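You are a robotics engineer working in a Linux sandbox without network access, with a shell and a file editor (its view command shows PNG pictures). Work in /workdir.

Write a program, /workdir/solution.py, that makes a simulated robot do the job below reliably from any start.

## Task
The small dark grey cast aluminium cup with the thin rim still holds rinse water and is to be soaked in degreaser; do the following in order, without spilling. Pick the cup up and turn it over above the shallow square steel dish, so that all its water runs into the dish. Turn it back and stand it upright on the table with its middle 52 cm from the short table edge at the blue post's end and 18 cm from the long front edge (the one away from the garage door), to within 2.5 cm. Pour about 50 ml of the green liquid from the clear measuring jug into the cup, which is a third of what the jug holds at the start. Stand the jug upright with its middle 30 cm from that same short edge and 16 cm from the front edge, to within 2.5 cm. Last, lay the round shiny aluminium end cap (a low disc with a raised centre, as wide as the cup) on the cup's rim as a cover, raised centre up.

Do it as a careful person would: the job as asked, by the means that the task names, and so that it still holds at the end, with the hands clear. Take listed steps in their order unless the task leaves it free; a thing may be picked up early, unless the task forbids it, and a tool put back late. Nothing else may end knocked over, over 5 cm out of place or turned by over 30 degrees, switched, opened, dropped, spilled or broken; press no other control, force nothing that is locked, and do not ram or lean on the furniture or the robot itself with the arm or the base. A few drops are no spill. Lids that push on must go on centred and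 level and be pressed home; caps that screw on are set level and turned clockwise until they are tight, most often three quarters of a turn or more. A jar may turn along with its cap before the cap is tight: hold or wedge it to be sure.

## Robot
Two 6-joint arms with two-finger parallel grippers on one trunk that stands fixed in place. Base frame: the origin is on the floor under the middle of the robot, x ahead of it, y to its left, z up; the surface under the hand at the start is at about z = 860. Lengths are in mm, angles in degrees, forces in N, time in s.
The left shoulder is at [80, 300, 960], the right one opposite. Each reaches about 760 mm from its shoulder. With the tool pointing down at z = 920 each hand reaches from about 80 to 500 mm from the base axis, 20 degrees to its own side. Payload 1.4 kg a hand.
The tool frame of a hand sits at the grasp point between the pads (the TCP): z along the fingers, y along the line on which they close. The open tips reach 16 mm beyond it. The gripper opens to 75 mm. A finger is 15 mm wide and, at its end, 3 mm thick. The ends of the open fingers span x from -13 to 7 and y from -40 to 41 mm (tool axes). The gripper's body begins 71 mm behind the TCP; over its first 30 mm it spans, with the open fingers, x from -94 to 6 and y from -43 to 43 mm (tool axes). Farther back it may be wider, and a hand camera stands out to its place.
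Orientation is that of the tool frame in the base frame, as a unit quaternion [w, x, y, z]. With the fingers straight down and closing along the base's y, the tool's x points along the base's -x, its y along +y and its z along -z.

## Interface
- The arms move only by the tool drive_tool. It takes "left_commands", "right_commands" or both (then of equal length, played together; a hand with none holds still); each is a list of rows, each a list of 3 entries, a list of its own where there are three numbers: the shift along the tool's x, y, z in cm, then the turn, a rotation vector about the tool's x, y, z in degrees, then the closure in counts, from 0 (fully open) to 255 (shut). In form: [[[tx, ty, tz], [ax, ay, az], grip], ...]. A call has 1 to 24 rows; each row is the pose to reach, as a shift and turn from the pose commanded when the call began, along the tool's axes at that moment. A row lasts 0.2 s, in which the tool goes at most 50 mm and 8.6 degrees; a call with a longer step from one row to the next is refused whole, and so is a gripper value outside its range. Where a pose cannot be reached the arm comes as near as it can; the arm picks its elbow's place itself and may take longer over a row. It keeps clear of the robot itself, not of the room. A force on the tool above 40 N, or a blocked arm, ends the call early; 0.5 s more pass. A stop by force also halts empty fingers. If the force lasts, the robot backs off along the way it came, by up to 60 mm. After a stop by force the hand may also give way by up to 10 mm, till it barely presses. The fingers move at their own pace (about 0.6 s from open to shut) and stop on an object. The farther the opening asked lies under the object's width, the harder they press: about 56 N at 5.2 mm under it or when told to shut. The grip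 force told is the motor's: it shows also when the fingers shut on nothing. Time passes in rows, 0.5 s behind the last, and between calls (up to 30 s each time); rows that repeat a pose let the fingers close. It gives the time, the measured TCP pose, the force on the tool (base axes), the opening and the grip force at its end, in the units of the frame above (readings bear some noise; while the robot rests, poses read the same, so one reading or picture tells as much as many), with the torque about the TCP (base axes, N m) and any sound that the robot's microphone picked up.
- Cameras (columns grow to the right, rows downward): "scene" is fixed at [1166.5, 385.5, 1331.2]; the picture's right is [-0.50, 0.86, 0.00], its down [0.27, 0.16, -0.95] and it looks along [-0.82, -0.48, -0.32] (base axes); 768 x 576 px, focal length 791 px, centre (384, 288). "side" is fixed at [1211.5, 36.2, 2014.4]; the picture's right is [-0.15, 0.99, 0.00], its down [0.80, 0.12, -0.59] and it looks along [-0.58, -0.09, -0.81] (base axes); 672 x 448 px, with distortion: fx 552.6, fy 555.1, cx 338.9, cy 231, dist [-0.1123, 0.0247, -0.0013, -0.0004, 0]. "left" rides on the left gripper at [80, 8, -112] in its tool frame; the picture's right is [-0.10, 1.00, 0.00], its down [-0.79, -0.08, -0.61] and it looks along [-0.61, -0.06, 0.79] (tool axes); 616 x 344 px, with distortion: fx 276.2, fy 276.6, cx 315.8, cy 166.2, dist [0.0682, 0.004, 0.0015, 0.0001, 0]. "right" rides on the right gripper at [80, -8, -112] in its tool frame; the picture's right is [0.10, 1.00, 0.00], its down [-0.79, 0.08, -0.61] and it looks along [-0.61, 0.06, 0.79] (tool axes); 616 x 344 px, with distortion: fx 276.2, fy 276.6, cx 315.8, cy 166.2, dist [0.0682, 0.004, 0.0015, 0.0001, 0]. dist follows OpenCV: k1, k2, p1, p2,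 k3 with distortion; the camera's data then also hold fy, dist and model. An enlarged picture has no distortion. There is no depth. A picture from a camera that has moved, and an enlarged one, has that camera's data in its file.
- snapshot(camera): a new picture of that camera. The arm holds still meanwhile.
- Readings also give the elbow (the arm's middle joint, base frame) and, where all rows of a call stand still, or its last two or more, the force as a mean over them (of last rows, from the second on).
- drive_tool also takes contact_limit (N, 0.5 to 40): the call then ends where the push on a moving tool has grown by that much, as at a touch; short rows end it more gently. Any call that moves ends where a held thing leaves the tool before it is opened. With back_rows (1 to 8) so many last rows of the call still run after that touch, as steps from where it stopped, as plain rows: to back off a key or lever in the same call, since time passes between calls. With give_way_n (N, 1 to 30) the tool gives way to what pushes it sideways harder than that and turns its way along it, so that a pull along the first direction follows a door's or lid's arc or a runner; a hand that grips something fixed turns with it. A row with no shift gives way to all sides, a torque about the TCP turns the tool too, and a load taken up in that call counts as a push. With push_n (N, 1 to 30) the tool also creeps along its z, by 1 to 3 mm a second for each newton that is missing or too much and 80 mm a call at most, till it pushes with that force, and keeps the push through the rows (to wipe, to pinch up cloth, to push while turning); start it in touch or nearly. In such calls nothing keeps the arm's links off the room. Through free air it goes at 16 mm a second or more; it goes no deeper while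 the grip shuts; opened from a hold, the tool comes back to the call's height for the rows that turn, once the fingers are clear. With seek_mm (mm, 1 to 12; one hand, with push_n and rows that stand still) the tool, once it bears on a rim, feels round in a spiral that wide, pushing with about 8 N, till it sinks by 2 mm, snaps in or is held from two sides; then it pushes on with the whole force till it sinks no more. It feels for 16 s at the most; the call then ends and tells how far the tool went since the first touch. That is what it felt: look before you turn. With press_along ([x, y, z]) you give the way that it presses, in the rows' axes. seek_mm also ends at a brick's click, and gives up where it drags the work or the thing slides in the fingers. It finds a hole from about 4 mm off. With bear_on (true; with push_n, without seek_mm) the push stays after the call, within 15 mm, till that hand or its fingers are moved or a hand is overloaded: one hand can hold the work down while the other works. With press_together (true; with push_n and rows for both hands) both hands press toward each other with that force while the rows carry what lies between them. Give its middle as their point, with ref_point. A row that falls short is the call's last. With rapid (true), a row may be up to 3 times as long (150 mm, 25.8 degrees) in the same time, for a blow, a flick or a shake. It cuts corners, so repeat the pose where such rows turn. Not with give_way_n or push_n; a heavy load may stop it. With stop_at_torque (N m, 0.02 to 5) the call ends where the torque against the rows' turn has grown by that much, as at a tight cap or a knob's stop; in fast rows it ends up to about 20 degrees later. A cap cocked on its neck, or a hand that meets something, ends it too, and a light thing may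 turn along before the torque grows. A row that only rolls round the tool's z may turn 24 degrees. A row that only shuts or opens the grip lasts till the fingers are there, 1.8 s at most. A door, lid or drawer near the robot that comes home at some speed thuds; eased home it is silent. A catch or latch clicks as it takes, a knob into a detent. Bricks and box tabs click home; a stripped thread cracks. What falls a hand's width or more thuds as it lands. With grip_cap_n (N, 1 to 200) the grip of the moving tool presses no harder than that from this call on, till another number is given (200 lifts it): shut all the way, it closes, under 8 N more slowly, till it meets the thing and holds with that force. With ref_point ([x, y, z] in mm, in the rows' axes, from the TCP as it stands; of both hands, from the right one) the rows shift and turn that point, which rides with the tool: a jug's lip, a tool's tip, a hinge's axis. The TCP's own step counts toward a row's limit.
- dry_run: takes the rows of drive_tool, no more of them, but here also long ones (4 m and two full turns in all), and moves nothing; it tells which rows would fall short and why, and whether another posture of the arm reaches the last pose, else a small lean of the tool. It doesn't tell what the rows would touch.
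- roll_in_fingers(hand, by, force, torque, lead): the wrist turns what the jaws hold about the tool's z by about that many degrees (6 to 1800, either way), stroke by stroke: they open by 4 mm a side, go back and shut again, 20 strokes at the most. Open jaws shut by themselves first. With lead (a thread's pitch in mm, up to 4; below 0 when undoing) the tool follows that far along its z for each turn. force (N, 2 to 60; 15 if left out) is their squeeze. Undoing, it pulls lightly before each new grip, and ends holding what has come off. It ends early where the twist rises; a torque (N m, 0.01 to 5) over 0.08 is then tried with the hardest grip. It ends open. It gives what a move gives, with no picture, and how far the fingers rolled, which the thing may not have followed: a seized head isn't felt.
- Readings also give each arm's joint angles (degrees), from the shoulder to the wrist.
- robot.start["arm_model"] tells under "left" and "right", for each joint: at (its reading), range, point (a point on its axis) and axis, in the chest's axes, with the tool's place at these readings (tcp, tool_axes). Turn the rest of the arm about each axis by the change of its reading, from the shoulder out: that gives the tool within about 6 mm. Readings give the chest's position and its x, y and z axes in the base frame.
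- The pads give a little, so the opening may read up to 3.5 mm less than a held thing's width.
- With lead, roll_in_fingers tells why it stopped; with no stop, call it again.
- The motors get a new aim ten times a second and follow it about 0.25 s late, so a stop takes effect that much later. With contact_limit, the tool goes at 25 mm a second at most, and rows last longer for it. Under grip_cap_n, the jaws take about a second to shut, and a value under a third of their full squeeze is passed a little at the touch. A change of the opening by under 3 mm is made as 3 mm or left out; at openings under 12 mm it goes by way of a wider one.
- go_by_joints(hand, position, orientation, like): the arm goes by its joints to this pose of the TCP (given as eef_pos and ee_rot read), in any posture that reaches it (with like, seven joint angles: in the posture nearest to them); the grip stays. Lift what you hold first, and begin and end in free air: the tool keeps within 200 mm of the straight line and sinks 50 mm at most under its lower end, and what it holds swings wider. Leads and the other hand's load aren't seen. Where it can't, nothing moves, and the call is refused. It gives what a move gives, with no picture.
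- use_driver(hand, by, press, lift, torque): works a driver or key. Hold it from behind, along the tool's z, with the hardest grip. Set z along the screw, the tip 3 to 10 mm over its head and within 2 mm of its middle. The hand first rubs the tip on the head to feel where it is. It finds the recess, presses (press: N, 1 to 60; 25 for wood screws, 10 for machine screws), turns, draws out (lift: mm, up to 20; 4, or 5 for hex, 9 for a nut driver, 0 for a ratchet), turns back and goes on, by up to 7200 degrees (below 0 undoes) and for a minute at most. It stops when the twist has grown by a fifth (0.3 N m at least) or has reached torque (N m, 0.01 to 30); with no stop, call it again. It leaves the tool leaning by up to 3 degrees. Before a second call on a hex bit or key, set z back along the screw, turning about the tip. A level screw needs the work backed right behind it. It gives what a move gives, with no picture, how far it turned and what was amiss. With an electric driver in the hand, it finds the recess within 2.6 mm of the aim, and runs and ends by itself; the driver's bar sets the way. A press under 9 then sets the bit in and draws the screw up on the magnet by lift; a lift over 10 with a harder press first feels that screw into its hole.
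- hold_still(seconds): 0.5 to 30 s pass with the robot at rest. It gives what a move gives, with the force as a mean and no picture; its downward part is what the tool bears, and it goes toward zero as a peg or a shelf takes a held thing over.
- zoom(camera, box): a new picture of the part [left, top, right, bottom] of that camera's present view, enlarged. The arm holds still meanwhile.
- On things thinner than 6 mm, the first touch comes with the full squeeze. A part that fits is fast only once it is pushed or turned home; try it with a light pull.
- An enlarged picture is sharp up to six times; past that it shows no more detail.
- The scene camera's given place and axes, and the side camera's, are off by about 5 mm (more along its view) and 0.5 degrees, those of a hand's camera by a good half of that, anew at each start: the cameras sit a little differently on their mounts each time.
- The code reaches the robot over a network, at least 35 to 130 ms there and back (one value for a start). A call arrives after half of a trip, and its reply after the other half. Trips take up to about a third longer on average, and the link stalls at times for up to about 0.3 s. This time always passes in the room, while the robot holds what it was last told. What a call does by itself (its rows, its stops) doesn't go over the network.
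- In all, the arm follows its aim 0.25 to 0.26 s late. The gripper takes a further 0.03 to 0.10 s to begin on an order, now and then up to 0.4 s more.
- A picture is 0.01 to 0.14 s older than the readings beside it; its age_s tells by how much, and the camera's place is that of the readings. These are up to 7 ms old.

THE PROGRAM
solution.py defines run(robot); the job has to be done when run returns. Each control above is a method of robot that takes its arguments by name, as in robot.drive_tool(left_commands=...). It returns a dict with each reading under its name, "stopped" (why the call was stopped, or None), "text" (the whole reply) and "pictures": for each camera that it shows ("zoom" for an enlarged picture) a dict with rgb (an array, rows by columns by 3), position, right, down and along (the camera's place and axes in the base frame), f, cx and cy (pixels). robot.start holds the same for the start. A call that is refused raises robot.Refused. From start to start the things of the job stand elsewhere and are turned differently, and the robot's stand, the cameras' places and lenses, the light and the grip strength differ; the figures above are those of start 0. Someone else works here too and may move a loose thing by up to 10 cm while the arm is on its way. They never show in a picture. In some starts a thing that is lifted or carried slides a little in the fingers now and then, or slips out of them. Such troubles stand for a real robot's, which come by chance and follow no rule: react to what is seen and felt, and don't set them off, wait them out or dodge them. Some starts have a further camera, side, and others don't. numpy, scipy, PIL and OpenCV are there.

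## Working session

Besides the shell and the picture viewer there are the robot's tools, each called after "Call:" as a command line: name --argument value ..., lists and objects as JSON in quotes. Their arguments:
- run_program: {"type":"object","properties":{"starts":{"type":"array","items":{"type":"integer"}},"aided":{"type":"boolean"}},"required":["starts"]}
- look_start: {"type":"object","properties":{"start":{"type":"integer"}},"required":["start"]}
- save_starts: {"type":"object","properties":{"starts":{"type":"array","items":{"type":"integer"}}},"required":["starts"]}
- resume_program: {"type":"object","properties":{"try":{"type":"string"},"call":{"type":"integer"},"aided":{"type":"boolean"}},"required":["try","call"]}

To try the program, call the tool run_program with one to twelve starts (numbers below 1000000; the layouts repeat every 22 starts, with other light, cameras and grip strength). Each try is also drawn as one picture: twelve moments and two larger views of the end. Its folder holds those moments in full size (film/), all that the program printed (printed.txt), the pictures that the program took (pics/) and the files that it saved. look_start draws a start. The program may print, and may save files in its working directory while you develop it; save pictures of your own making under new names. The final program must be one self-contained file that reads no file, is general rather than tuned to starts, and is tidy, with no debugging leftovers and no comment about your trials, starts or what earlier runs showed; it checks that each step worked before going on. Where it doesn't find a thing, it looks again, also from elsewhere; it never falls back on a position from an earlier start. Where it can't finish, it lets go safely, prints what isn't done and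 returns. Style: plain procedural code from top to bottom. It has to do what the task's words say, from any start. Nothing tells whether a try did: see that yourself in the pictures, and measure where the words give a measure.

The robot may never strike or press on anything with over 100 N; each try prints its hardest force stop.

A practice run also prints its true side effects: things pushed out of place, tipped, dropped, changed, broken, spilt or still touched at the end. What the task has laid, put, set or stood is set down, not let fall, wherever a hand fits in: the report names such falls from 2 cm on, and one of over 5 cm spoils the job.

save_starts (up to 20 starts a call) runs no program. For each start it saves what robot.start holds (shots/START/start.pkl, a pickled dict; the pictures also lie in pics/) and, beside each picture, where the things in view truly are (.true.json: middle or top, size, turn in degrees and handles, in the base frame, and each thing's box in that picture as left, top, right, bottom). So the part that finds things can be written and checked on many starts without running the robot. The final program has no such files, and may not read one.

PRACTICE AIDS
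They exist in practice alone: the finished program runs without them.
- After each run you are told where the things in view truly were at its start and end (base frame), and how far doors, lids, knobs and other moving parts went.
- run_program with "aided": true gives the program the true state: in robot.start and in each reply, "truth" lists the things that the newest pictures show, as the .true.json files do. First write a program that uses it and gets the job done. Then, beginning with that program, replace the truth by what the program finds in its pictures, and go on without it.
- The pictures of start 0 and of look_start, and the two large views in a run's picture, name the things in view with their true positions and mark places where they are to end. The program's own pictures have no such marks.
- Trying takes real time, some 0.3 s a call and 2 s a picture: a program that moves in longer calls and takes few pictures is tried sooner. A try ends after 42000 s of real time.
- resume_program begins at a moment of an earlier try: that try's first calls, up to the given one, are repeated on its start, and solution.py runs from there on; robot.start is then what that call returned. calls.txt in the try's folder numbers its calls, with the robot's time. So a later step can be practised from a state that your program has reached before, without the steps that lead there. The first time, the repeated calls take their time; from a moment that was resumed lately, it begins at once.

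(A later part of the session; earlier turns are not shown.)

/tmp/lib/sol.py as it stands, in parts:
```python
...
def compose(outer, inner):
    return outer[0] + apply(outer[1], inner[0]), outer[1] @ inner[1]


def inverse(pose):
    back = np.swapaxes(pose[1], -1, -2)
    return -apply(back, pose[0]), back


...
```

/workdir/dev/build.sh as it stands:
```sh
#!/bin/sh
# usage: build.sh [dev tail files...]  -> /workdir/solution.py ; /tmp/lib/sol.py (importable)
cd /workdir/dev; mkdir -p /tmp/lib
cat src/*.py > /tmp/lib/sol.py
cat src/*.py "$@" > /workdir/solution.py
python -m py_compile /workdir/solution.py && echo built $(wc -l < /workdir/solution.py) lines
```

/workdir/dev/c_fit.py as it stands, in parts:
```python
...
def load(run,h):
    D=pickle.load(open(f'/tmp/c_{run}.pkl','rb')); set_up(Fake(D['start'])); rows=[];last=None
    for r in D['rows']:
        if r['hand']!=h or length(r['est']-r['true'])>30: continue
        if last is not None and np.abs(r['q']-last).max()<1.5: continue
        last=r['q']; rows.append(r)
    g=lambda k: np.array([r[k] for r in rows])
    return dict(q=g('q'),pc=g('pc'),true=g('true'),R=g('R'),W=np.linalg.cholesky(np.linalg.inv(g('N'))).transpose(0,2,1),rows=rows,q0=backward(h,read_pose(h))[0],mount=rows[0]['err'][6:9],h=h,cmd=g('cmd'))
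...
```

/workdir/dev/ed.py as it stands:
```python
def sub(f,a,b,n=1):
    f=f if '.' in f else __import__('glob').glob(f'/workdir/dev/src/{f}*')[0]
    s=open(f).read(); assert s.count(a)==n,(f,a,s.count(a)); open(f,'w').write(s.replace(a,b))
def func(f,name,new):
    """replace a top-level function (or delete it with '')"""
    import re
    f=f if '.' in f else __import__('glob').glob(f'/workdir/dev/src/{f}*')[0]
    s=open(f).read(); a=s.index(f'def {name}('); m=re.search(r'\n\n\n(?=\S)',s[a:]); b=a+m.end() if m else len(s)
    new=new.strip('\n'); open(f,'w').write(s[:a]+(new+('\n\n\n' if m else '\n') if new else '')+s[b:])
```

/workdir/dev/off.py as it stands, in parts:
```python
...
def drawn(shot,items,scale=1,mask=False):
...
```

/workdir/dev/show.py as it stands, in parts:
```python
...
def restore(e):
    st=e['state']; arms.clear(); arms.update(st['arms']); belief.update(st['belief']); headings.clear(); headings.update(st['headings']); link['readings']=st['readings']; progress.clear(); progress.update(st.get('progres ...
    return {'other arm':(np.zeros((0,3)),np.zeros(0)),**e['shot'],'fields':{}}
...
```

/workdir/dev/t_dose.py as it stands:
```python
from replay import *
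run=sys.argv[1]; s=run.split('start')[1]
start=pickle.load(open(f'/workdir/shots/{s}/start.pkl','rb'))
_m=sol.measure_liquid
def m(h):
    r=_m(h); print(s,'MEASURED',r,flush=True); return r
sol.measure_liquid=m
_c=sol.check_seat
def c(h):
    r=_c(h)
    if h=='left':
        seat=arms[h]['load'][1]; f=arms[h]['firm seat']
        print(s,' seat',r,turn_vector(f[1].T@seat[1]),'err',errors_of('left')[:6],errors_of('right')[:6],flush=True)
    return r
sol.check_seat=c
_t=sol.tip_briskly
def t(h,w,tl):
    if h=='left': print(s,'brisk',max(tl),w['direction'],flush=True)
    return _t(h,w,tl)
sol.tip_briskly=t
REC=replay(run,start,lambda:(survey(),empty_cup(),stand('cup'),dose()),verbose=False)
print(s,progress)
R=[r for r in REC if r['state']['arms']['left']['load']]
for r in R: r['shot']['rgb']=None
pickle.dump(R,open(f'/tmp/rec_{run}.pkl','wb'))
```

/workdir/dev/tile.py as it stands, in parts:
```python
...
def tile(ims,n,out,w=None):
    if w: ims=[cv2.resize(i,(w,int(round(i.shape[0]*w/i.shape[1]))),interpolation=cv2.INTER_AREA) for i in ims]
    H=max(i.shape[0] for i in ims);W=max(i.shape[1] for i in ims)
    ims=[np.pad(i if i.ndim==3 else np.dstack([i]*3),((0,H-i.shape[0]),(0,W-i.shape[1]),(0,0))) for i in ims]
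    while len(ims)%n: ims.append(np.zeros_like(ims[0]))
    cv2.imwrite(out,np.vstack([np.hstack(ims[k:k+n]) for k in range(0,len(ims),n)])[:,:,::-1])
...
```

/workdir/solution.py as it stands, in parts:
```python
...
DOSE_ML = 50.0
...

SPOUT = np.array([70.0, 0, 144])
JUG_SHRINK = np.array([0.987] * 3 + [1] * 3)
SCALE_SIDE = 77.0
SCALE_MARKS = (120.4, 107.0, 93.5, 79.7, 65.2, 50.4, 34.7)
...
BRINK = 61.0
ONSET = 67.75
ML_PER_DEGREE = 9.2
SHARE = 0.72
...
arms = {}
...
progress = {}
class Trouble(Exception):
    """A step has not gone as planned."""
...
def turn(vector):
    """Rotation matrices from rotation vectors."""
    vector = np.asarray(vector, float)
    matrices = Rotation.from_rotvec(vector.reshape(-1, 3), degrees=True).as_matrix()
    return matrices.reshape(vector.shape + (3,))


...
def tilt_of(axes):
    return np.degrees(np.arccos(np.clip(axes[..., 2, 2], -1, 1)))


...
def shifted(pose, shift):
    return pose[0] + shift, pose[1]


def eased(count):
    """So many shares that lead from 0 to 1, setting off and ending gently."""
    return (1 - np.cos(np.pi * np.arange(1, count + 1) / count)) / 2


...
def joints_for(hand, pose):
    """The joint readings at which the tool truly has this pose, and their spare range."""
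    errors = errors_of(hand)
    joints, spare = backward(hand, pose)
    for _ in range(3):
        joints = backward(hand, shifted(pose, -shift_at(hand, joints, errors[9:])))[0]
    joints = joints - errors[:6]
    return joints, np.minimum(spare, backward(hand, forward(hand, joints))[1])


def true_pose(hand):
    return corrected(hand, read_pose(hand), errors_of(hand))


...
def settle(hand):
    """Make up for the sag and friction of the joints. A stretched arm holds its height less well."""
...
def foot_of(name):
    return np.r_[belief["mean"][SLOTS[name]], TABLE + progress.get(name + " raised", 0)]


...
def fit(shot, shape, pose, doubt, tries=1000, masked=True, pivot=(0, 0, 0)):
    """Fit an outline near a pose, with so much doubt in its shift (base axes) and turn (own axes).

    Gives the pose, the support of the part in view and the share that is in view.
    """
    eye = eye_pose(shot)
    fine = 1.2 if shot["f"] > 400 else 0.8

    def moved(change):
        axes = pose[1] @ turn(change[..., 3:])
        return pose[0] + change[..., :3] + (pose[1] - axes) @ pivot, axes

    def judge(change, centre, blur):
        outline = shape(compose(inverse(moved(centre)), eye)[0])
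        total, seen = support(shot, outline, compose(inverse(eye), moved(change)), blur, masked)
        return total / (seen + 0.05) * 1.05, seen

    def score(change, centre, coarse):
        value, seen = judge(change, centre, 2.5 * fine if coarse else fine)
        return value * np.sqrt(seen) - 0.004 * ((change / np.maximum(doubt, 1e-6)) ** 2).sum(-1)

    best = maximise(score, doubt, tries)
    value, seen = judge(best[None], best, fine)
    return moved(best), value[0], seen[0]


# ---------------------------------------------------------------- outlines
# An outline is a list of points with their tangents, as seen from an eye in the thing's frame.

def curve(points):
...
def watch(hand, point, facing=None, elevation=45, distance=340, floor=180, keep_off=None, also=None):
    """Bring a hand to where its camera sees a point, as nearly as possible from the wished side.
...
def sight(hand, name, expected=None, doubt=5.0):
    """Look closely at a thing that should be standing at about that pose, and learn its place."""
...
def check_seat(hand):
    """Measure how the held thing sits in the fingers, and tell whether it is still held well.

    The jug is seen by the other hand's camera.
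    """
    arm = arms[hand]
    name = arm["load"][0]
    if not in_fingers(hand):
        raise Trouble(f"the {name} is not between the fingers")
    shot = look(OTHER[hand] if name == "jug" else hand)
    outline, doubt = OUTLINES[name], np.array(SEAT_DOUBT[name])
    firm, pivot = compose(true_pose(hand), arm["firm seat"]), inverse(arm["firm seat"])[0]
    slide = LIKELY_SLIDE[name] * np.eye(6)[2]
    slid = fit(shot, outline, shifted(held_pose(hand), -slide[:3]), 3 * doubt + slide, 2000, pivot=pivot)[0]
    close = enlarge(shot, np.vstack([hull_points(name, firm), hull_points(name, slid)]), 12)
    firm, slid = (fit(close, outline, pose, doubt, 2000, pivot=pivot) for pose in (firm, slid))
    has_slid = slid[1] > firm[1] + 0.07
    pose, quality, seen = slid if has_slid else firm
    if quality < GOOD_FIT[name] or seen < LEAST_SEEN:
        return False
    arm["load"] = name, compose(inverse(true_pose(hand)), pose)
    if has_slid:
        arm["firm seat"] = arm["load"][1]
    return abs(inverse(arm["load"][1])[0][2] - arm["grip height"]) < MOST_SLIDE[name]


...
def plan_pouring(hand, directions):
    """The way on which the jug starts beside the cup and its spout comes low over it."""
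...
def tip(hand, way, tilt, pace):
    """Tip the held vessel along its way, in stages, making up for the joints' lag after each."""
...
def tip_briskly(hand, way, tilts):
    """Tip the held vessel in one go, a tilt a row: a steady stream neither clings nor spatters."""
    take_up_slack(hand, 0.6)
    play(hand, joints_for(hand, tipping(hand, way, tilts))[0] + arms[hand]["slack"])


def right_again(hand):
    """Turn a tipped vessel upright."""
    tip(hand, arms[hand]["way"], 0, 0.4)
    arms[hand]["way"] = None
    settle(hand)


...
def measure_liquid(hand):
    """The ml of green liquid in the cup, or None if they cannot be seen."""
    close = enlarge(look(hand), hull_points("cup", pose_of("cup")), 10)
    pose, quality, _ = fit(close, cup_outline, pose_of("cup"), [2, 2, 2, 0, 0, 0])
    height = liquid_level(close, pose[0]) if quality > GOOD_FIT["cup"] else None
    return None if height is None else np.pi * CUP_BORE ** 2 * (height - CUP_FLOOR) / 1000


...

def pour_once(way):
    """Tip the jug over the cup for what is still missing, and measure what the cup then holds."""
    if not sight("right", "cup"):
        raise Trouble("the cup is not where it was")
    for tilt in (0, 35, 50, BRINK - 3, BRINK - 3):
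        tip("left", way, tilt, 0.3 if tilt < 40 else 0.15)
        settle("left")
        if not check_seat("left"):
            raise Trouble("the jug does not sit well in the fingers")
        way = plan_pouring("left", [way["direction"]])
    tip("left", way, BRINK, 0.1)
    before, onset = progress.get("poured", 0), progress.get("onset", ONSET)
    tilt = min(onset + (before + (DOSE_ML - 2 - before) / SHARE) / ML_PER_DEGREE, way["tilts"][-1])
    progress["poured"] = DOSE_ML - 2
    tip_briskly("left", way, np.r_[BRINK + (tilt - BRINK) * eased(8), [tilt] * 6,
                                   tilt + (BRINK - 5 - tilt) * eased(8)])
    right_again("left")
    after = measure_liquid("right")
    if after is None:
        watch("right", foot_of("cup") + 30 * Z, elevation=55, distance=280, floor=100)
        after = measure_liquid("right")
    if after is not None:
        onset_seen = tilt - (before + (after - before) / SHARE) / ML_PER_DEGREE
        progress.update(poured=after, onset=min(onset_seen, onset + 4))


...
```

```bash
cd /workdir/dev; cat ed.py; cat > /tmp/e.py <<'EOF'
import sys; sys.path.insert(0,'/workdir/dev')
from ed import *
sub('10','''def eased(count):''','''def swung(pose, axes, pivot):
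    """A pose turned to other axes round a point given in its own frame."""
    return pose[0] + (pose[1] - axes) @ pivot, axes


def eased(count):''')
sub('10','''SPOUT = np.array([70.0, 0, 144])
''','''SPOUT = np.array([70.0, 0, 144])
JUG_MIDDLE = np.array([0, 0, 72.0])
''')
sub('30','''        axes = pose[1] @ turn(change[..., 3:])
        return pose[0] + change[..., :3] + (pose[1] - axes) @ pivot, axes
''','''        return shifted(swung(pose, pose[1] @ turn(change[..., 3:]), pivot), change[..., :3])
''')
sub('30','''    return moved(best), value[0], seen[0]
''','''    return moved(best), value[0], seen[0]


def better(*fits):
    return max(fits, key=lambda result: result[1])
''')
sub('50','''    pose, quality, seen = slid if has_slid else firm
''','''    chosen = slid if has_slid else firm
    if name == "jug":
        start = swung(chosen[0], better(firm, slid)[0][1], JUG_MIDDLE)
        chosen = better(chosen, fit(close, outline, start, doubt / 2, 2000, pivot=JUG_MIDDLE))
    pose, quality, seen = chosen
''')
func('70','pour_once','''def tip_to_brink(way):
    """Tip the jug till it nearly pours, checking its seat on the way. Gives the way that fits that seat.

    The dose hangs on the tilt, so the middle one of the last three sightings sets it.
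    """
    turns = []
    for tilt in (0, 35, 50) + 3 * (BRINK - 3,):
        tip("left", way, tilt, 0.3 if tilt < 40 else 0.15)
        settle("left")
        if not check_seat("left"):
            raise Trouble("the jug does not sit well in the fingers")
        seat = arms["left"]["load"][1]
        turns.append(seat[1])
        way = plan_pouring("left", [way["direction"]])
    middle = sorted(turns[-3:], key=lambda axes: tilt_of(true_pose("left")[1] @ axes))[1]
    arms["left"]["load"] = "jug", swung(seat, middle, JUG_MIDDLE)
    way = plan_pouring("left", [way["direction"]])
    tip("left", way, BRINK, 0.1)
    return way


def pour_once(way, leeway):
    """Tip the jug over the cup for what is still missing, and measure what the cup then holds.

    A short pour puts the onset of the next one later, by at most the leeway.
    """
    if not sight("right", "cup"):
        raise Trouble("the cup is not where it was")
    way = tip_to_brink(way)
    before, onset = progress.get("poured", 0), progress.get("onset", ONSET)
    tilt = min(onset + (before + (DOSE_ML - 2 - before) / SHARE) / ML_PER_DEGREE, way["tilts"][-1])
    progress["poured"] = DOSE_ML - 2
    tip_briskly("left", way, np.r_[BRINK + (tilt - BRINK) * eased(8), [tilt] * 6,
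                                   tilt + (BRINK - 5 - tilt) * eased(8)])
    right_again("left")
    after = measure_liquid("right")
    if after is None:
        watch("right", foot_of("cup") + 30 * Z, elevation=55, distance=280, floor=100)
        after = measure_liquid("right")
    if after is not None:
        onset_seen = tilt - (before + (after - before) / SHARE) / ML_PER_DEGREE
        progress.update(poured=after, onset=min(onset_seen, onset + leeway))
''')
sub('70','''    for _ in range(3):
        swept''','''    for leeway in (0.4, 1.5, 4, 4):
        swept''')
sub('70','''        pour_once(way)
''','''        pour_once(way, leeway)
''')
EOF
python /tmp/e.py; ./build.sh; diff keep/solution_035.py ../solution.py; awk 'length>112' ../solution.py | head
```

```text
def sub(f,a,b,n=1):
    f=f if '.' in f else __import__('glob').glob(f'/workdir/dev/src/{f}*')[0]
    s=open(f).read(); assert s.count(a)==n,(f,a,s.count(a)); open(f,'w').write(s.replace(a,b))
def func(f,name,new):
    """replace a top-level function (or delete it with '')"""
    import re
    f=f if '.' in f else __import__('glob').glob(f'/workdir/dev/src/{f}*')[0]
    s=open(f).read(); a=s.index(f'def {name}('); m=re.search(r'\n\n\n(?=\S)',s[a:]); b=a+m.end() if m else len(s)
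    new=new.strip('\n'); open(f,'w').write(s[:a]+(new+('\n\n\n' if m else '\n') if new else '')+s[b:])
built 1726 lines
86a87
> JUG_MIDDLE = np.array([0, 0, 72.0])
176a178,182
> def swung(pose, axes, pivot):
>     """A pose turned to other axes round a point given in its own frame."""
>     return pose[0] + (pose[1] - axes) @ pivot, axes
> 
> 
714,715c720
<         axes = pose[1] @ turn(change[..., 3:])
<         return pose[0] + change[..., :3] + (pose[1] - axes) @ pivot, axes
---
>         return shifted(swung(pose, pose[1] @ turn(change[..., 3:]), pivot), change[..., :3])
730a736,739
> def better(*fits):
>     return max(fits, key=lambda result: result[1])
> 
> 
1204c1213,1217
<     pose, quality, seen = slid if has_slid else firm
---
>     chosen = slid if has_slid else firm
>     if name == "jug":
>         start = swung(chosen[0], better(firm, slid)[0][1], JUG_MIDDLE)
>         chosen = better(chosen, fit(close, outline, start, doubt / 2, 2000, pivot=JUG_MIDDLE))
>     pose, quality, seen = chosen
1516,1520c1529,1535
< def pour_once(way):
<     """Tip the jug over the cup for what is still missing, and measure what the cup then holds."""
<     if not sight("right", "cup"):
<         raise Trouble("the cup is not where it was")
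<     for tilt in (0, 35, 50, BRINK - 3, BRINK - 3):
---
> def tip_to_brink(way):
>     """Tip the jug till it nearly pours, checking its seat on the way. Gives the way that fits that seat.
> 
>     The dose hangs on the tilt, so the middle one of the last three sightings sets it.
>     """
>     turns = []
>     for tilt in (0, 35, 50) + 3 * (BRINK - 3,):
1524a1540,1541
>         seat = arms["left"]["load"][1]
>         turns.append(seat[1])
1525a1543,1545
>     middle = sorted(turns[-3:], key=lambda axes: tilt_of(true_pose("left")[1] @ axes))[1]
>     arms["left"]["load"] = "jug", swung(seat, middle, JUG_MIDDLE)
>     way = plan_pouring("left", [way["direction"]])
1526a1547,1557
>     return way
> 
> 
> def pour_once(way, leeway):
>     """Tip the jug over the cup for what is still missing, and measure what the cup then holds.
> 
>     A short pour puts the onset of the next one later, by at most the leeway.
>     """
>     if not sight("right", "cup"):
>         raise Trouble("the cup is not where it was")
>     way = tip_to_brink(way)
1539c1570
<         progress.update(poured=after, onset=min(onset_seen, onset + 4))
---
>         progress.update(poured=after, onset=min(onset_seen, onset + leeway))
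1553c1584
<     for _ in range(3):
---
>     for leeway in (0.4, 1.5, 4, 4):
1558c1589
<         pour_once(way)
---
>         pour_once(way, leeway)
```

```bash
cd /workdir/dev; cat > /tmp/q.py <<'EOF'
import sys; sys.path.insert(0,'/workdir/dev')
from show import *
ims=[]
for run in ('035_start117','035_start122'):
    R=pickle.load(open(f'/tmp/rec_{run}.pkl','rb'))
    for r in R:
        if r['shape']!='jug_outline': continue
        k=restore(r); p=r['result'][0]; seat=compose(inverse(true_pose('left')),p)
        print(run,k['file'],p[0],'tilt %.1f'%tilt_of(p[1]),'q %.2f seen %.2f'%r['result'][1:],'grip',inverse(seat)[0])
    for r in R[-2:]:
        k=restore(r); k['rgb']=cv2.imread(f"/workdir/runs/{run}/pics/{k['file']}_zoom.png")[...,::-1].copy()
        ims.append(drawn(k,[(jug_outline,r['result'][0])],mask=True))
tile(ims,2,'/tmp/a.png',800)
EOF
python /tmp/q.py
```

```text
035_start117 154 [541.07 334.13 874.49] tilt 4.9 q 0.57 seen 0.54 grip [-99.32  -8.03  85.96]
035_start117 155 [541.16 322.71 877.83] tilt 6.4 q 0.37 seen 0.55 grip [-93.94  -4.2   76.13]
035_start117 155 [541.62 330.61 874.42] tilt 4.3 q 0.57 seen 0.54 grip [-96.02  -7.79  85.86]
035_start117 171 [479.15  -4.28 853.28] tilt 2.5 q 0.37 seen 0.84 grip [-103.22  -10.31  109.29]
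035_start117 172 [481.52 -15.87 875.25] tilt 4.4 q 0.35 seen 0.78 grip [-100.29   -4.18   89.39]
035_start117 172 [479.35  -4.45 853.75] tilt 2.1 q 0.35 seen 0.84 grip [-102.99  -11.28  109.06]
035_start117 178 [448.32 -18.7  917.49] tilt 28.2 q 0.37 seen 0.24 grip [-100.53   -1.84   86.46]
035_start117 179 [414.57   5.17 917.79] tilt 36.7 q 0.00 seen 0.00 grip [-96.02  -7.79  85.86]
035_start117 179 [454.4  -21.12 919.62] tilt 26.0 q 0.23 seen 0.03 grip [-101.06   -1.14   85.99]
035_start122 168 [669.76 248.28 908.24] tilt 22.0 q 0.47 seen 0.38 grip [-83.5   -8.89  32.67]
035_start122 169 [683.34 267.71 886.51] tilt 5.4 q 0.32 seen 0.36 grip [-95.01  -3.17  67.85]
035_start122 169 [670.04 247.69 907.9 ] tilt 22.3 q 0.44 seen 0.38 grip [-83.29  -7.66  32.62]
```

View /tmp/a.png

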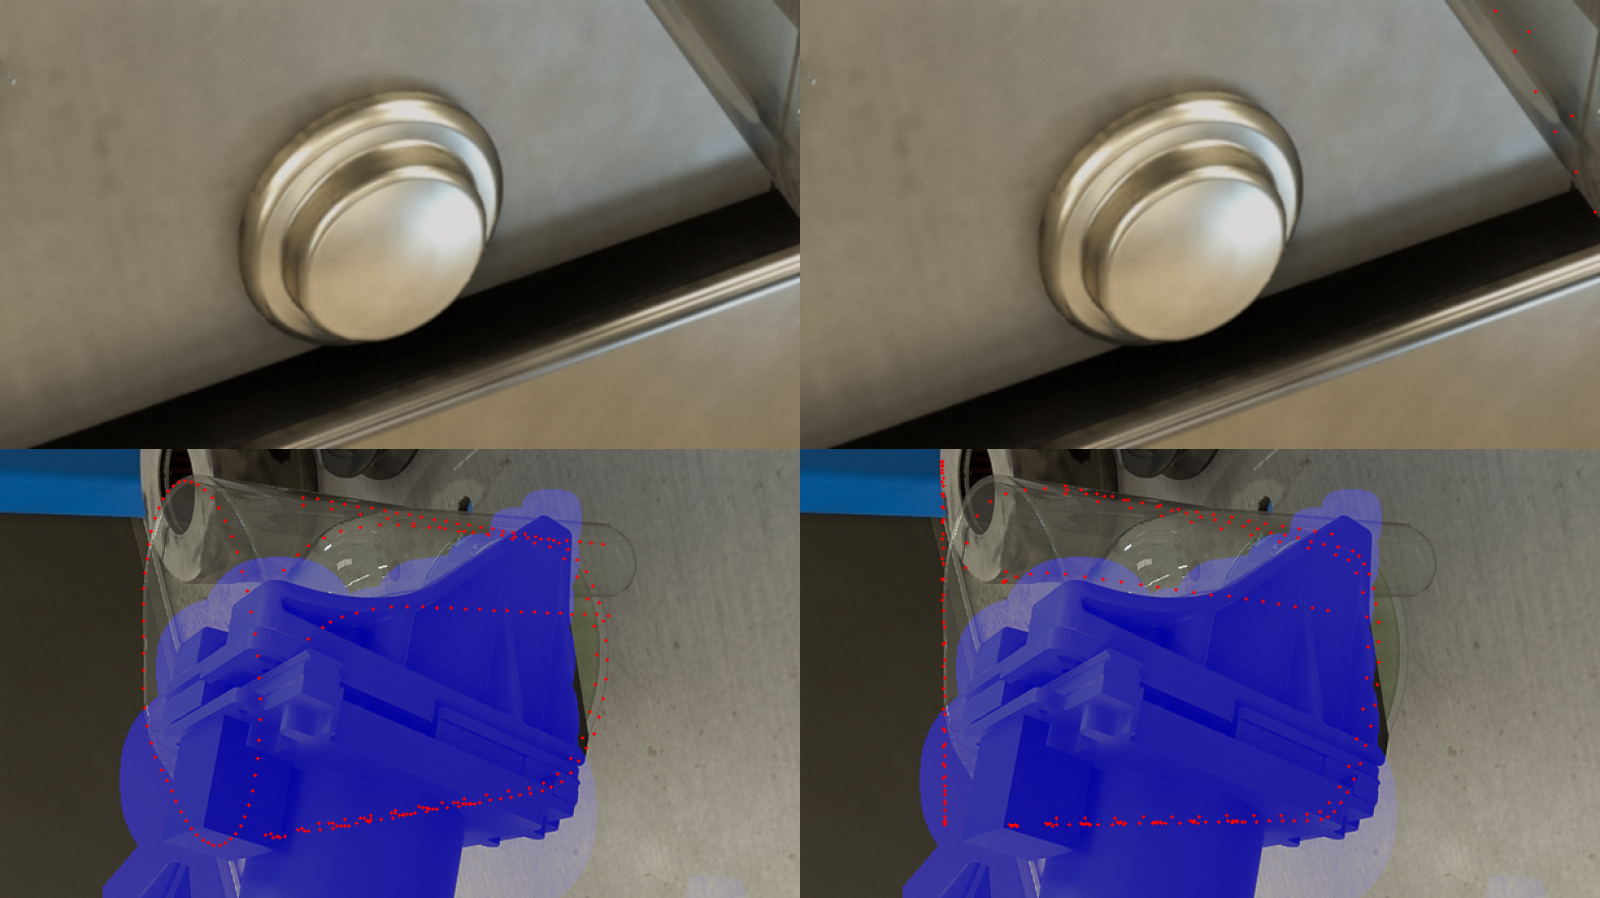

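```bash
cd /workdir/dev; cat > /tmp/e.py <<'EOF'
import sys; sys.path.insert(0,'/workdir/dev')
from ed import *
sub('50','''    has_slid = slid[1] > firm[1] + 0.07
''','''    if swung(slid[0], firm[0][1], pivot)[0][2] > firm[0][0][2] + 15:
        slid = firm
    has_slid = slid[1] > firm[1] + 0.07
''')
sub('50','''    The jug is seen by the other hand's camera.
''','''    The jug is seen by the other hand's camera. A fit that has the thing slide upwards is not believed.
''')
EOF
python /tmp/e.py; ./build.sh; sed -n '/^def check_seat/,/^def grasp_on/p' ../solution.py; for r in 035_start122 035_start115; do (OMP_NUM_THREADS=1 timeout 500 python t_dose.py $r 2>&1 | cut -c1-60 | tail -12 > /tmp/o_$r.txt) & done; wait; cat /tmp/o_035*
```

```text
built 1728 lines
def check_seat(hand):
    """Measure how the held thing sits in the fingers, and tell whether it is still held well.

    The jug is seen by the other hand's camera. A fit that has the thing slide upwards is not believed.
    """
    arm = arms[hand]
    name = arm["load"][0]
    if not in_fingers(hand):
        raise Trouble(f"the {name} is not between the fingers")
    shot = look(OTHER[hand] if name == "jug" else hand)
    outline, doubt = OUTLINES[name], np.array(SEAT_DOUBT[name])
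    firm, pivot = compose(true_pose(hand), arm["firm seat"]), inverse(arm["firm seat"])[0]
    slide = LIKELY_SLIDE[name] * np.eye(6)[2]
    slid = fit(shot, outline, shifted(held_pose(hand), -slide[:3]), 3 * doubt + slide, 2000, pivot=pivot)[0]
    close = enlarge(shot, np.vstack([hull_points(name, firm), hull_points(name, slid)]), 12)
    firm, slid = (fit(close, outline, pose, doubt, 2000, pivot=pivot) for pose in (firm, slid))
    if swung(slid[0], firm[0][1], pivot)[0][2] > firm[0][0][2] + 15:
        slid = firm
    has_slid = slid[1] > firm[1] + 0.07
    chosen = slid if has_slid else firm
    if name == "jug":
        start = swung(chosen[0], better(firm, slid)[0][1], JUG_MIDDLE)
        chosen = better(chosen, fit(close, outline, start, doubt / 2, 2000, pivot=JUG_MIDDLE))
    pose, quality, seen = chosen
    if quality < GOOD_FIT[name] or seen < LEAST_SEEN:
        return False
    arm["load"] = name, compose(inverse(true_pose(hand)), pose)
    if has_slid:
        arm["firm seat"] = arm["load"][1]
    return abs(inverse(arm["load"][1])[0][2] - arm["grip height"]) < MOST_SLIDE[name]


def grasp_on(name, pitch):
115  seat True [0. 0. 0.] err [-0.07 -0.21 -0.08 -2.46  1.95
115  seat True [0.6  0.18 1.66] err [-0.07 -0.2  -0.08 -2.46
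115  seat True [0. 0. 0.] err [-0.07 -0.2  -0.08 -2.46  1.95
115  seat True [ 1.71 -2.18 -1.14] err [-0.07 -0.2  -0.08 -2
115  seat True [0. 0. 0.] err [-0.07 -0.2  -0.08 -2.46  1.95
115  seat False [ 0.86 -3.5   4.18] err [-0.07 -0.2  -0.08 -
TROUBLE the jug does not sit well in the fingers
115 {}
122  seat True [1.25 4.26 1.93] err [ 0.45  0.15  0.13  1.94
122  seat True [1.92 4.64 6.33] err [ 0.45  0.15  0.13  1.94
122  seat True [0. 0. 0.] err [ 0.45  0.15  0.13  1.94 -0.47
122  seat True [-0.14  0.62  2.43] err [ 0.45  0.15  0.13  1
122  seat True [-0.48 -0.42  2.81] err [ 0.45  0.15  0.13  1
122  seat True [-0.66 -1.    5.13] err [ 0.45  0.15  0.13  1
122  seat False [-0.66 -1.    5.13] err [ 0.45  0.15  0.13  
TROUBLE the jug does not sit well in the fingers
122 {}
```

```bash
cd /workdir/dev; cp ../solution.py keep/solution_036.py; cp -r src keep/src_036
```

```text
(no output)
```

Call:
run_program --starts '[124,125,126,127,128,129,130,131,132,133,134,135]'

```text
start 124: the program ran to its end; ended at 995 s after 513 calls; force stops 0; side effects: none; picture: runs/038_start124/film.png
truly, at the start (base frame, mm): cast filter bowl middle [527.0, 61.0, 888.0], turned 14.0 degrees; square weighing dish middle [505.0, -149.0, 866.0], turned -121.0 degrees; table front strip top [575.0, -220.0, 860.0], turned -90.0 degrees; measuring jug middle [561.0, 255.0, 932.0], turned -90.0 degrees; round bearing end cap middle [690.0, -50.0, 868.0], turned -90.0 degrees; set-screw shaft collar middle [750.0, -430.0, 867.0], turned -90.0 degrees; steel spur gear middle [775.0, -355.0, 874.0], turned -90.0 degrees; tin with rust-guard oil middle [765.0, -545.0, 882.0], turned -90.0 degrees
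truly, at the end (base frame, mm): cast filter bowl middle [619.0, 53.0, 888.0], turned 8.0 degrees; square weighing dish middle [505.0, -149.0, 866.0], turned -121.0 degrees; table front strip top [575.0, -220.0, 860.0], turned -90.0 degrees; measuring jug middle [607.0, 266.0, 932.0], turned -91.0 degrees; round bearing end cap middle [621.0, 51.0, 923.0], turned -69.0 degrees
truly, parts that move: bearing inner ring turns from 0 (shut) to 360 (open) degrees: 0 at the start, 0 to 0 on the way, 0 at the end; long puller jaw turns from -4 (shut) to 45 (open) degrees: -0 at the start, -0 to -0 on the way, -0 at the end
Trouble: the jug does not sit well in the fingers.
Trouble: the jug does not sit well in the fingers.
Done. The cup holds about 50 ml.

start 125: the program ran to its end; ended at 573 s after 323 calls; force stops 0; side effects: none; picture: runs/038_start125/film.png
truly, at the start (base frame, mm): cast filter bowl middle [508.0, -45.0, 888.0], turned 52.0 degrees; square weighing dish middle [467.0, -282.0, 866.0], turned -40.0 degrees; table front strip top [525.0, -320.0, 860.0], turned -90.0 degrees; measuring jug middle [641.0, 194.0, 932.0], turned -90.0 degrees; round bearing end cap middle [640.0, -150.0, 868.0], turned -90.0 degrees; dark v-belt sheave middle [804.0, 252.0, 872.0], turned -90.0 degrees; steel spur gear middle [725.0, -455.0, 874.0], turned -90.0 degrees
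truly, at the end (base frame, mm): cast filter bowl middle [574.0, -57.0, 888.0], turned 49.0 degrees; square weighing dish middle [467.0, -282.0, 866.0], turned -40.0 degrees; table front strip top [525.0, -320.0, 860.0], turned -90.0 degrees; measuring jug middle [559.0, 163.0, 932.0], turned -91.0 degrees; round bearing end cap middle [573.0, -56.0, 923.0], turned -80.0 degrees
truly, parts that move: bearing inner ring turns from 0 (shut) to 360 (open) degrees: 0 at the start, 0 to 0 on the way, 0 at the end; long puller jaw turns from -4 (shut) to 45 (open) degrees: -0 at the start, -0 to -0 on the way, -0 at the end; short puller jaw turns from -4 (shut) to 45 (open) degrees: -0 at the start, -0 to -0 on the way, -0 at the end; puller forcing screw turns from 0 (shut) to 6912 (open) degrees: 1440 at the start, 1440 to 1440 on the way, 1440 at the end
Done. The cup holds about 47 ml.

start 126: the program ran to its end; ended at 488 s after 265 calls; force stops 0; side effects: none; picture: runs/038_start126/film.png
truly, at the start (base frame, mm): cast filter bowl middle [580.0, -137.0, 888.0], turned -56.0 degrees; square weighing dish middle [561.0, -284.0, 866.0], turned -143.0 degrees; table front strip top [625.0, -270.0, 860.0], turned -90.0 degrees; measuring jug middle [647.0, 309.0, 932.0], turned -90.0 degrees; round bearing end cap middle [703.0, -187.0, 868.0], turned 160.0 degrees; steel spur gear middle [825.0, -405.0, 874.0], turned -90.0 degrees; set-screw shaft collar middle [800.0, -480.0, 867.0], turned -90.0 degrees
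truly, at the end (base frame, mm): cast filter bowl middle [674.0, 5.0, 888.0], turned -47.0 degrees; square weighing dish middle [561.0, -284.0, 866.0], turned -143.0 degrees; table front strip top [625.0, -270.0, 860.0], turned -90.0 degrees; measuring jug middle [656.0, 220.0, 932.0], turned -90.0 degrees; round bearing end cap middle [674.0, 6.0, 923.0], turned -174.0 degrees
truly, parts that move: bearing inner ring turns from 0 (shut) to 360 (open) degrees: 0 at the start, 0 to 0 on the way, 0 at the end; short puller jaw turns from -4 (shut) to 45 (open) degrees: -0 at the start, -0 to -0 on the way, -0 at the end; long puller jaw turns from -4 (shut) to 45 (open) degrees: -0 at the start, -0 to -0 on the way, -0 at the end
Done. The cup holds about 44 ml.

start 127: the program ran to its end; ended at 499 s after 270 calls; force stops 0; side effects: none; picture: runs/038_start127/film.png
truly, at the start (base frame, mm): cast filter bowl middle [563.0, -43.0, 888.0], turned 137.0 degrees; square weighing dish middle [500.0, -335.0, 866.0], turned -44.0 degrees; table front strip top [575.0, -320.0, 860.0], turned -90.0 degrees; measuring jug middle [565.0, 120.0, 932.0], turned -90.0 degrees; round bearing end cap middle [623.0, -165.0, 868.0], turned -129.0 degrees; steel spur gear middle [775.0, -455.0, 874.0], turned -90.0 degrees; set-screw shaft collar middle [750.0, -530.0, 867.0], turned -90.0 degrees
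truly, at the end (base frame, mm): cast filter bowl middle [624.0, -51.0, 888.0], turned 129.0 degrees; square weighing dish middle [500.0, -335.0, 866.0], turned -45.0 degrees; table front strip top [575.0, -320.0, 860.0], turned -90.0 degrees; measuring jug middle [605.0, 167.0, 932.0], turned -91.0 degrees; round bearing end cap middle [623.0, -50.0, 923.0], turned -118.0 degrees
truly, parts that move: bearing inner ring turns from 0 (shut) to 360 (open) degrees: 0 at the start, 0 to 0 on the way, 0 at the end; short puller jaw turns from -4 (shut) to 45 (open) degrees: -0 at the start, -0 to -0 on the way, -0 at the end; long puller jaw turns from -4 (shut) to 45 (open) degrees: -0 at the start, -0 to -0 on the way, -0 at the end
Done. The cup holds about 49 ml.

start 128: the program ran to its end; ended at 626 s after 349 calls; force stops 0; side effects: none; picture: runs/038_start128/film.png
truly, at the start (base frame, mm): cast filter bowl middle [454.0, 32.0, 888.0], turned 93.0 degrees; square weighing dish middle [443.0, -198.0, 866.0], turned 92.0 degrees; table front strip top [475.0, -220.0, 860.0], turned -90.0 degrees; measuring jug middle [584.0, 296.0, 932.0], turned -90.0 degrees; round bearing end cap middle [492.0, -52.0, 868.0], turned -165.0 degrees; set-screw shaft collar middle [650.0, -430.0, 867.0], turned -90.0 degrees; steel spur gear middle [675.0, -355.0, 874.0], turned -90.0 degrees; bearing inner ring middle [771.0, 213.0, 892.0], turned to 0.0 degrees (shut 0.0, open 360.0); black pillow block bearing middle [773.0, 213.0, 893.0], turned -90.0 degrees; polished stepped shaft middle [822.0, 327.0, 873.0], turned -90.0 degrees; tin with rust-guard oil middle [665.0, -545.0, 882.0], turned -90.0 degrees
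truly, at the end (base frame, mm): cast filter bowl middle [521.0, 49.0, 888.0], turned 89.0 degrees; square weighing dish middle [443.0, -198.0, 866.0], turned 92.0 degrees; table front strip top [475.0, -220.0, 860.0], turned -90.0 degrees; measuring jug middle [506.0, 263.0, 932.0], turned -91.0 degrees; round bearing end cap middle [521.0, 47.0, 923.0], turned -157.0 degrees; set-screw shaft collar middle [650.0, -430.0, 867.0], turned -90.0 degrees; steel spur gear middle [675.0, -355.0, 874.0], turned -90.0 degrees
truly, parts that move: bearing inner ring turns from 0 (shut) to 360 (open) degrees: 0 at the start, 0 to 0 on the way, 0 at the end; long puller jaw turns from -4 (shut) to 45 (open) degrees: -0 at the start, -0 to -0 on the way, -0 at the end; short puller jaw turns from -4 (shut) to 45 (open) degrees: -0 at the start, -0 to -0 on the way, -0 at the end; puller forcing screw turns from 0 (shut) to 6912 (open) degrees: 1440 at the start, 1440 to 1440 on the way, 1440 at the end
Done. The cup holds about 60 ml.

start 129: the program ran to its end; ended at 609 s after 326 calls; force stops 0; side effects: none; picture: runs/038_start129/film.png
truly, at the start (base frame, mm): cast filter bowl middle [555.0, 41.0, 888.0], turned 117.0 degrees; square weighing dish middle [498.0, -251.0, 866.0], turned -81.0 degrees; table front strip top [575.0, -270.0, 860.0], turned -90.0 degrees; measuring jug middle [665.0, 257.0, 932.0], turned -90.0 degrees; round bearing end cap middle [690.0, -100.0, 868.0], turned -90.0 degrees; steel spur gear middle [775.0, -405.0, 874.0], turned -90.0 degrees; set-screw shaft collar middle [750.0, -480.0, 867.0], turned -90.0 degrees
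truly, at the end (base frame, mm): cast filter bowl middle [624.0, 0.0, 888.0], turned 107.0 degrees; square weighing dish middle [498.0, -251.0, 866.0], turned -81.0 degrees; table front strip top [575.0, -270.0, 860.0], turned -90.0 degrees; measuring jug middle [607.0, 216.0, 932.0], turned -87.0 degrees; round bearing end cap middle [624.0, 0.0, 923.0], turned -79.0 degrees
truly, parts that move: bearing inner ring turns from 0 (shut) to 360 (open) degrees: 0 at the start, 0 to 0 on the way, 0 at the end; grease gun nozzle slides from 0 (shut) to 14 (open) mm: -0 at the start, -0 to -0 on the way, -0 at the end; long puller jaw turns from -4 (shut) to 45 (open) degrees: -0 at the start, -0 to -0 on the way, -0 at the end; short puller jaw turns from -4 (shut) to 45 (open) degrees: -0 at the start, -0 to -0 on the way, -0 at the end; puller forcing screw turns from 0 (shut) to 6912 (open) degrees: 1440 at the start, 1440 to 1440 on the way, 1440 at the end
Done. The cup holds about 52 ml.

start 130: the program ran to its end; ended at 485 s after 267 calls; force stops 0; side effects: none; picture: runs/038_start130/film.png
truly, at the start (base frame, mm): cast filter bowl middle [428.0, -127.0, 888.0], turned -75.0 degrees; square weighing dish middle [509.0, -300.0, 866.0], turned -5.0 degrees; table front strip top [525.0, -320.0, 860.0], turned -90.0 degrees; measuring jug middle [512.0, 88.0, 932.0], turned -90.0 degrees; round bearing end cap middle [640.0, -150.0, 868.0], turned -90.0 degrees; steel spur gear middle [725.0, -455.0, 874.0], turned -90.0 degrees; set-screw shaft collar middle [700.0, -530.0, 867.0], turned -90.0 degrees; dark v-belt sheave middle [804.0, 252.0, 872.0], turned -90.0 degrees; split coupling cover middle [810.0, 376.0, 892.0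], turned -90.0 degrees; scrubbing brush middle [815.0, -465.0, 877.0], turned -8.0 degrees
truly, at the end (base frame, mm): cast filter bowl middle [574.0, -49.0, 888.0], turned -34.0 degrees; square weighing dish middle [509.0, -300.0, 866.0], turned -5.0 degrees; table front strip top [525.0, -320.0, 860.0], turned -90.0 degrees; measuring jug middle [552.0, 168.0, 932.0], turned -90.0 degrees; round bearing end cap middle [572.0, -49.0, 923.0], turned -79.0 degrees
truly, parts that move: bearing inner ring turns from 0 (shut) to 360 (open) degrees: 0 at the start, 0 to 0 on the way, 0 at the end; long puller jaw turns from -4 (shut) to 45 (open) degrees: -0 at the start, -0 to -0 on the way, -0 at the end; short puller jaw turns from -4 (shut) to 45 (open) degrees: -0 at the start, -0 to -0 on the way, -0 at the end
Done. The cup holds about 48 ml.

start 131: the program ran to its end; ended at 476 s after 272 calls; force stops 0; side effects: none; picture: runs/038_start131/film.png
truly, at the start (base frame, mm): cast filter bowl middle [426.0, -23.0, 888.0], turned 103.0 degrees; square weighing dish middle [523.0, -321.0, 866.0], turned 49.0 degrees; table front strip top [525.0, -270.0, 860.0], turned -90.0 degrees; measuring jug middle [556.0, 311.0, 932.0], turned -90.0 degrees; round bearing end cap middle [578.0, -88.0, 868.0], turned -5.0 degrees; steel spur gear middle [725.0, -405.0, 874.0], turned -90.0 degrees; set-screw shaft collar middle [700.0, -480.0, 867.0], turned -90.0 degrees; dark v-belt sheave middle [804.0, 302.0, 872.0], turned -90.0 degrees; split coupling cover middle [810.0, 426.0, 892.0], turned -90.0 degrees; tin with rust-guard oil middle [715.0, -595.0, 882.0], turned -90.0 degrees; scrubbing brush middle [815.0, -415.0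, 877.0], turned -8.0 degrees; bearing inner ring middle [821.0, 163.0, 892.0], turned to 0.0 degrees (shut 0.0, open 360.0); black pillow block bearing middle [823.0, 163.0, 893.0], turned -90.0 degrees
truly, at the end (base frame, mm): cast filter bowl middle [572.0, -5.0, 888.0], turned 103.0 degrees; square weighing dish middle [523.0, -321.0, 866.0], turned 49.0 degrees; table front strip top [525.0, -270.0, 860.0], turned -90.0 degrees; measuring jug middle [553.0, 213.0, 932.0], turned -89.0 degrees; round bearing end cap middle [573.0, -5.0, 923.0], turned -8.0 degrees
truly, parts that move: bearing inner ring turns from 0 (shut) to 360 (open) degrees: 0 at the start, 0 to 0 on the way, 0 at the end; grease gun nozzle slides from 0 (shut) to 14 (open) mm: -0 at the start, -0 to -0 on the way, -0 at the end; long puller jaw turns from -4 (shut) to 45 (open) degrees: -0 at the start, -0 to -0 on the way, -0 at the end; short puller jaw turns from -4 (shut) to 45 (open) degrees: -0 at the start, -0 to -0 on the way, -0 at the end
Done. The cup holds about 46 ml.

start 132: the program ran to its end; ended at 502 s after 278 calls; force stops 0; side effects: none; picture: runs/038_start132/film.png
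truly, at the start (base frame, mm): cast filter bowl middle [614.0, -58.0, 888.0], turned 128.0 degrees; square weighing dish middle [522.0, -298.0, 866.0], turned -68.0 degrees; table front strip top [525.0, -320.0, 860.0], turned -90.0 degrees; measuring jug middle [578.0, 94.0, 932.0], turned -90.0 degrees; round bearing end cap middle [640.0, -150.0, 868.0], turned -90.0 degrees; steel spur gear middle [725.0, -455.0, 874.0], turned -90.0 degrees; set-screw shaft collar middle [700.0, -530.0, 867.0], turned -90.0 degrees; dark v-belt sheave middle [804.0, 252.0, 872.0], turned -90.0 degrees; scrubbing brush middle [815.0, -465.0, 877.0], turned -8.0 degrees
truly, at the end (base frame, mm): cast filter bowl middle [570.0, -48.0, 888.0], turned 116.0 degrees; square weighing dish middle [522.0, -298.0, 866.0], turned -68.0 degrees; table front strip top [525.0, -320.0, 860.0], turned -90.0 degrees; measuring jug middle [553.0, 171.0, 932.0], turned -90.0 degrees; round bearing end cap middle [567.0, -50.0, 923.0], turned -77.0 degrees
truly, parts that move: bearing inner ring turns from 0 (shut) to 360 (open) degrees: 0 at the start, 0 to 0 on the way, 0 at the end; short puller jaw turns from -4 (shut) to 45 (open) degrees: -0 at the start, -0 to -0 on the way, -0 at the end; long puller jaw turns from -4 (shut) to 45 (open) degrees: -0 at the start, -0 to -0 on the way, -0 at the end
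Done. The cup holds about 44 ml.

start 133: the program ran to its end; ended at 494 s after 279 calls; force stops 0; side effects: none; picture: runs/038_start133/film.png
truly, at the start (base frame, mm): cast filter bowl middle [587.0, 103.0, 888.0], turned -75.0 degrees; square weighing dish middle [452.0, -132.0, 866.0], turned 89.0 degrees; table front strip top [525.0, -220.0, 860.0], turned -90.0 degrees; measuring jug middle [575.0, 340.0, 932.0], turned -90.0 degrees; round bearing end cap middle [595.0, -173.0, 868.0], turned 159.0 degrees; set-screw shaft collar middle [700.0, -430.0, 867.0], turned -90.0 degrees; steel spur gear middle [725.0, -355.0, 874.0], turned -90.0 degrees; tin with rust-guard oil middle [715.0, -545.0, 882.0], turned -90.0 degrees; dark v-belt sheave middle [804.0, 352.0, 872.0], turned -90.0 degrees; scrubbing brush middle [815.0, -365.0, 877.0], turned -8.0 degrees; bearing inner ring middle [821.0, 213.0, 892.0], turned to 0.0 degrees (shut 0.0, open 360.0); black pillow block bearing middle [823.0, 213.0, 893.0], turned -90.0 degrees; push-type grease gun middle [822.0, -455.0, 879.0], turned 2.0 degrees
truly, at the end (base frame, mm): cast filter bowl middle [570.0, 51.0, 888.0], turned -78.0 degrees; square weighing dish middle [452.0, -132.0, 866.0], turned 89.0 degrees; table front strip top [525.0, -220.0, 860.0], turned -90.0 degrees; measuring jug middle [549.0, 263.0, 932.0], turned -90.0 degrees; round bearing end cap middle [570.0, 52.0, 923.0], turned -179.0 degrees
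truly, parts that move: bearing inner ring turns from 0 (shut) to 360 (open) degrees: 0 at the start, 0 to 0 on the way, 0 at the end; long puller jaw turns from -4 (shut) to 45 (open) degrees: -0 at the start, -0 to -0 on the way, -0 at the end; short puller jaw turns from -4 (shut) to 45 (open) degrees: -0 at the start, -0 to -0 on the way, -0 at the end; puller forcing screw turns from 0 (shut) to 6912 (open) degrees: 1440 at the start, 1440 to 1440 on the way, 1440 at the end; grease gun nozzle slides from 0 (shut) to 14 (open) mm: -0 at the start, -0 to -0 on the way, -0 at the end
Done. The cup holds about 49 ml.

start 134: the program ran to its end; ended at 483 s after 278 calls; force stops 0; side effects: none; picture: runs/038_start134/film.png
truly, at the start (base frame, mm): cast filter bowl middle [459.0, 46.0, 888.0], turned -15.0 degrees; square weighing dish middle [452.0, -201.0, 866.0], turned 3.0 degrees; table front strip top [525.0, -270.0, 860.0], turned -90.0 degrees; measuring jug middle [628.0, 225.0, 932.0], turned -90.0 degrees; round bearing end cap middle [611.0, -160.0, 868.0], turned -121.0 degrees; dark v-belt sheave middle [804.0, 302.0, 872.0], turned -90.0 degrees; steel spur gear middle [725.0, -405.0, 874.0], turned -90.0 degrees; set-screw shaft collar middle [700.0, -480.0, 867.0], turned -90.0 degrees; bearing inner ring middle [821.0, 163.0, 892.0], turned to 0.0 degrees (shut 0.0, open 360.0); black pillow block bearing middle [823.0, 163.0, 893.0], turned -90.0 degrees
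truly, at the end (base frame, mm): cast filter bowl middle [572.0, 2.0, 888.0], turned -24.0 degrees; square weighing dish middle [452.0, -201.0, 866.0], turned 3.0 degrees; table front strip top [525.0, -270.0, 860.0], turned -90.0 degrees; measuring jug middle [555.0, 215.0, 932.0], turned -92.0 degrees; round bearing end cap middle [571.0, 1.0, 923.0], turned -106.0 degrees
truly, parts that move: bearing inner ring turns from 0 (shut) to 360 (open) degrees: 0 at the start, 0 to 0 on the way, 0 at the end; long puller jaw turns from -4 (shut) to 45 (open) degrees: -0 at the start, -0 to -0 on the way, -0 at the end; short puller jaw turns from -4 (shut) to 45 (open) degrees: -0 at the start, -0 to -0 on the way, -0 at the end; puller forcing screw turns from 0 (shut) to 6912 (open) degrees: 1440 at the start, 1440 to 1440 on the way, 1440 at the end
Done. The cup holds about 53 ml.

start 135: the program ran to its end; ended at 483 s after 265 calls; force stops 0; side effects: none; picture: runs/038_start135/film.png
truly, at the start (base frame, mm): cast filter bowl middle [558.0, 13.0, 888.0], turned -92.0 degrees; square weighing dish middle [458.0, -187.0, 866.0], turned -40.0 degrees; table front strip top [475.0, -270.0, 860.0], turned -90.0 degrees; measuring jug middle [488.0, 287.0, 932.0], turned -90.0 degrees; round bearing end cap middle [590.0, -100.0, 868.0], turned -90.0 degrees; set-screw shaft collar middle [650.0, -480.0, 867.0], turned -90.0 degrees; tin with rust-guard oil middle [665.0, -595.0, 882.0], turned -90.0 degrees; dark v-belt sheave middle [754.0, 302.0, 872.0], turned -90.0 degrees
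truly, at the end (base frame, mm): cast filter bowl middle [529.0, 3.0, 888.0], turned -92.0 degrees; square weighing dish middle [458.0, -187.0, 866.0], turned -40.0 degrees; table front strip top [475.0, -270.0, 860.0], turned -90.0 degrees; measuring jug middle [508.0, 216.0, 932.0], turned -89.0 degrees; round bearing end cap middle [527.0, 3.0, 923.0], turned -78.0 degrees; set-screw shaft collar middle [650.0, -480.0, 867.0], turned -90.0 degrees
truly, parts that move: bearing inner ring turns from 0 (shut) to 360 (open) degrees: 0 at the start, 0 to 0 on the way, 0 at the end; short puller jaw turns from -4 (shut) to 45 (open) degrees: -0 at the start, -0 to -0 on the way, -0 at the end; long puller jaw turns from -4 (shut) to 45 (open) degrees: -0 at the start, -0 to -0 on the way, -0 at the end
Done. The cup holds about 50 ml.
```

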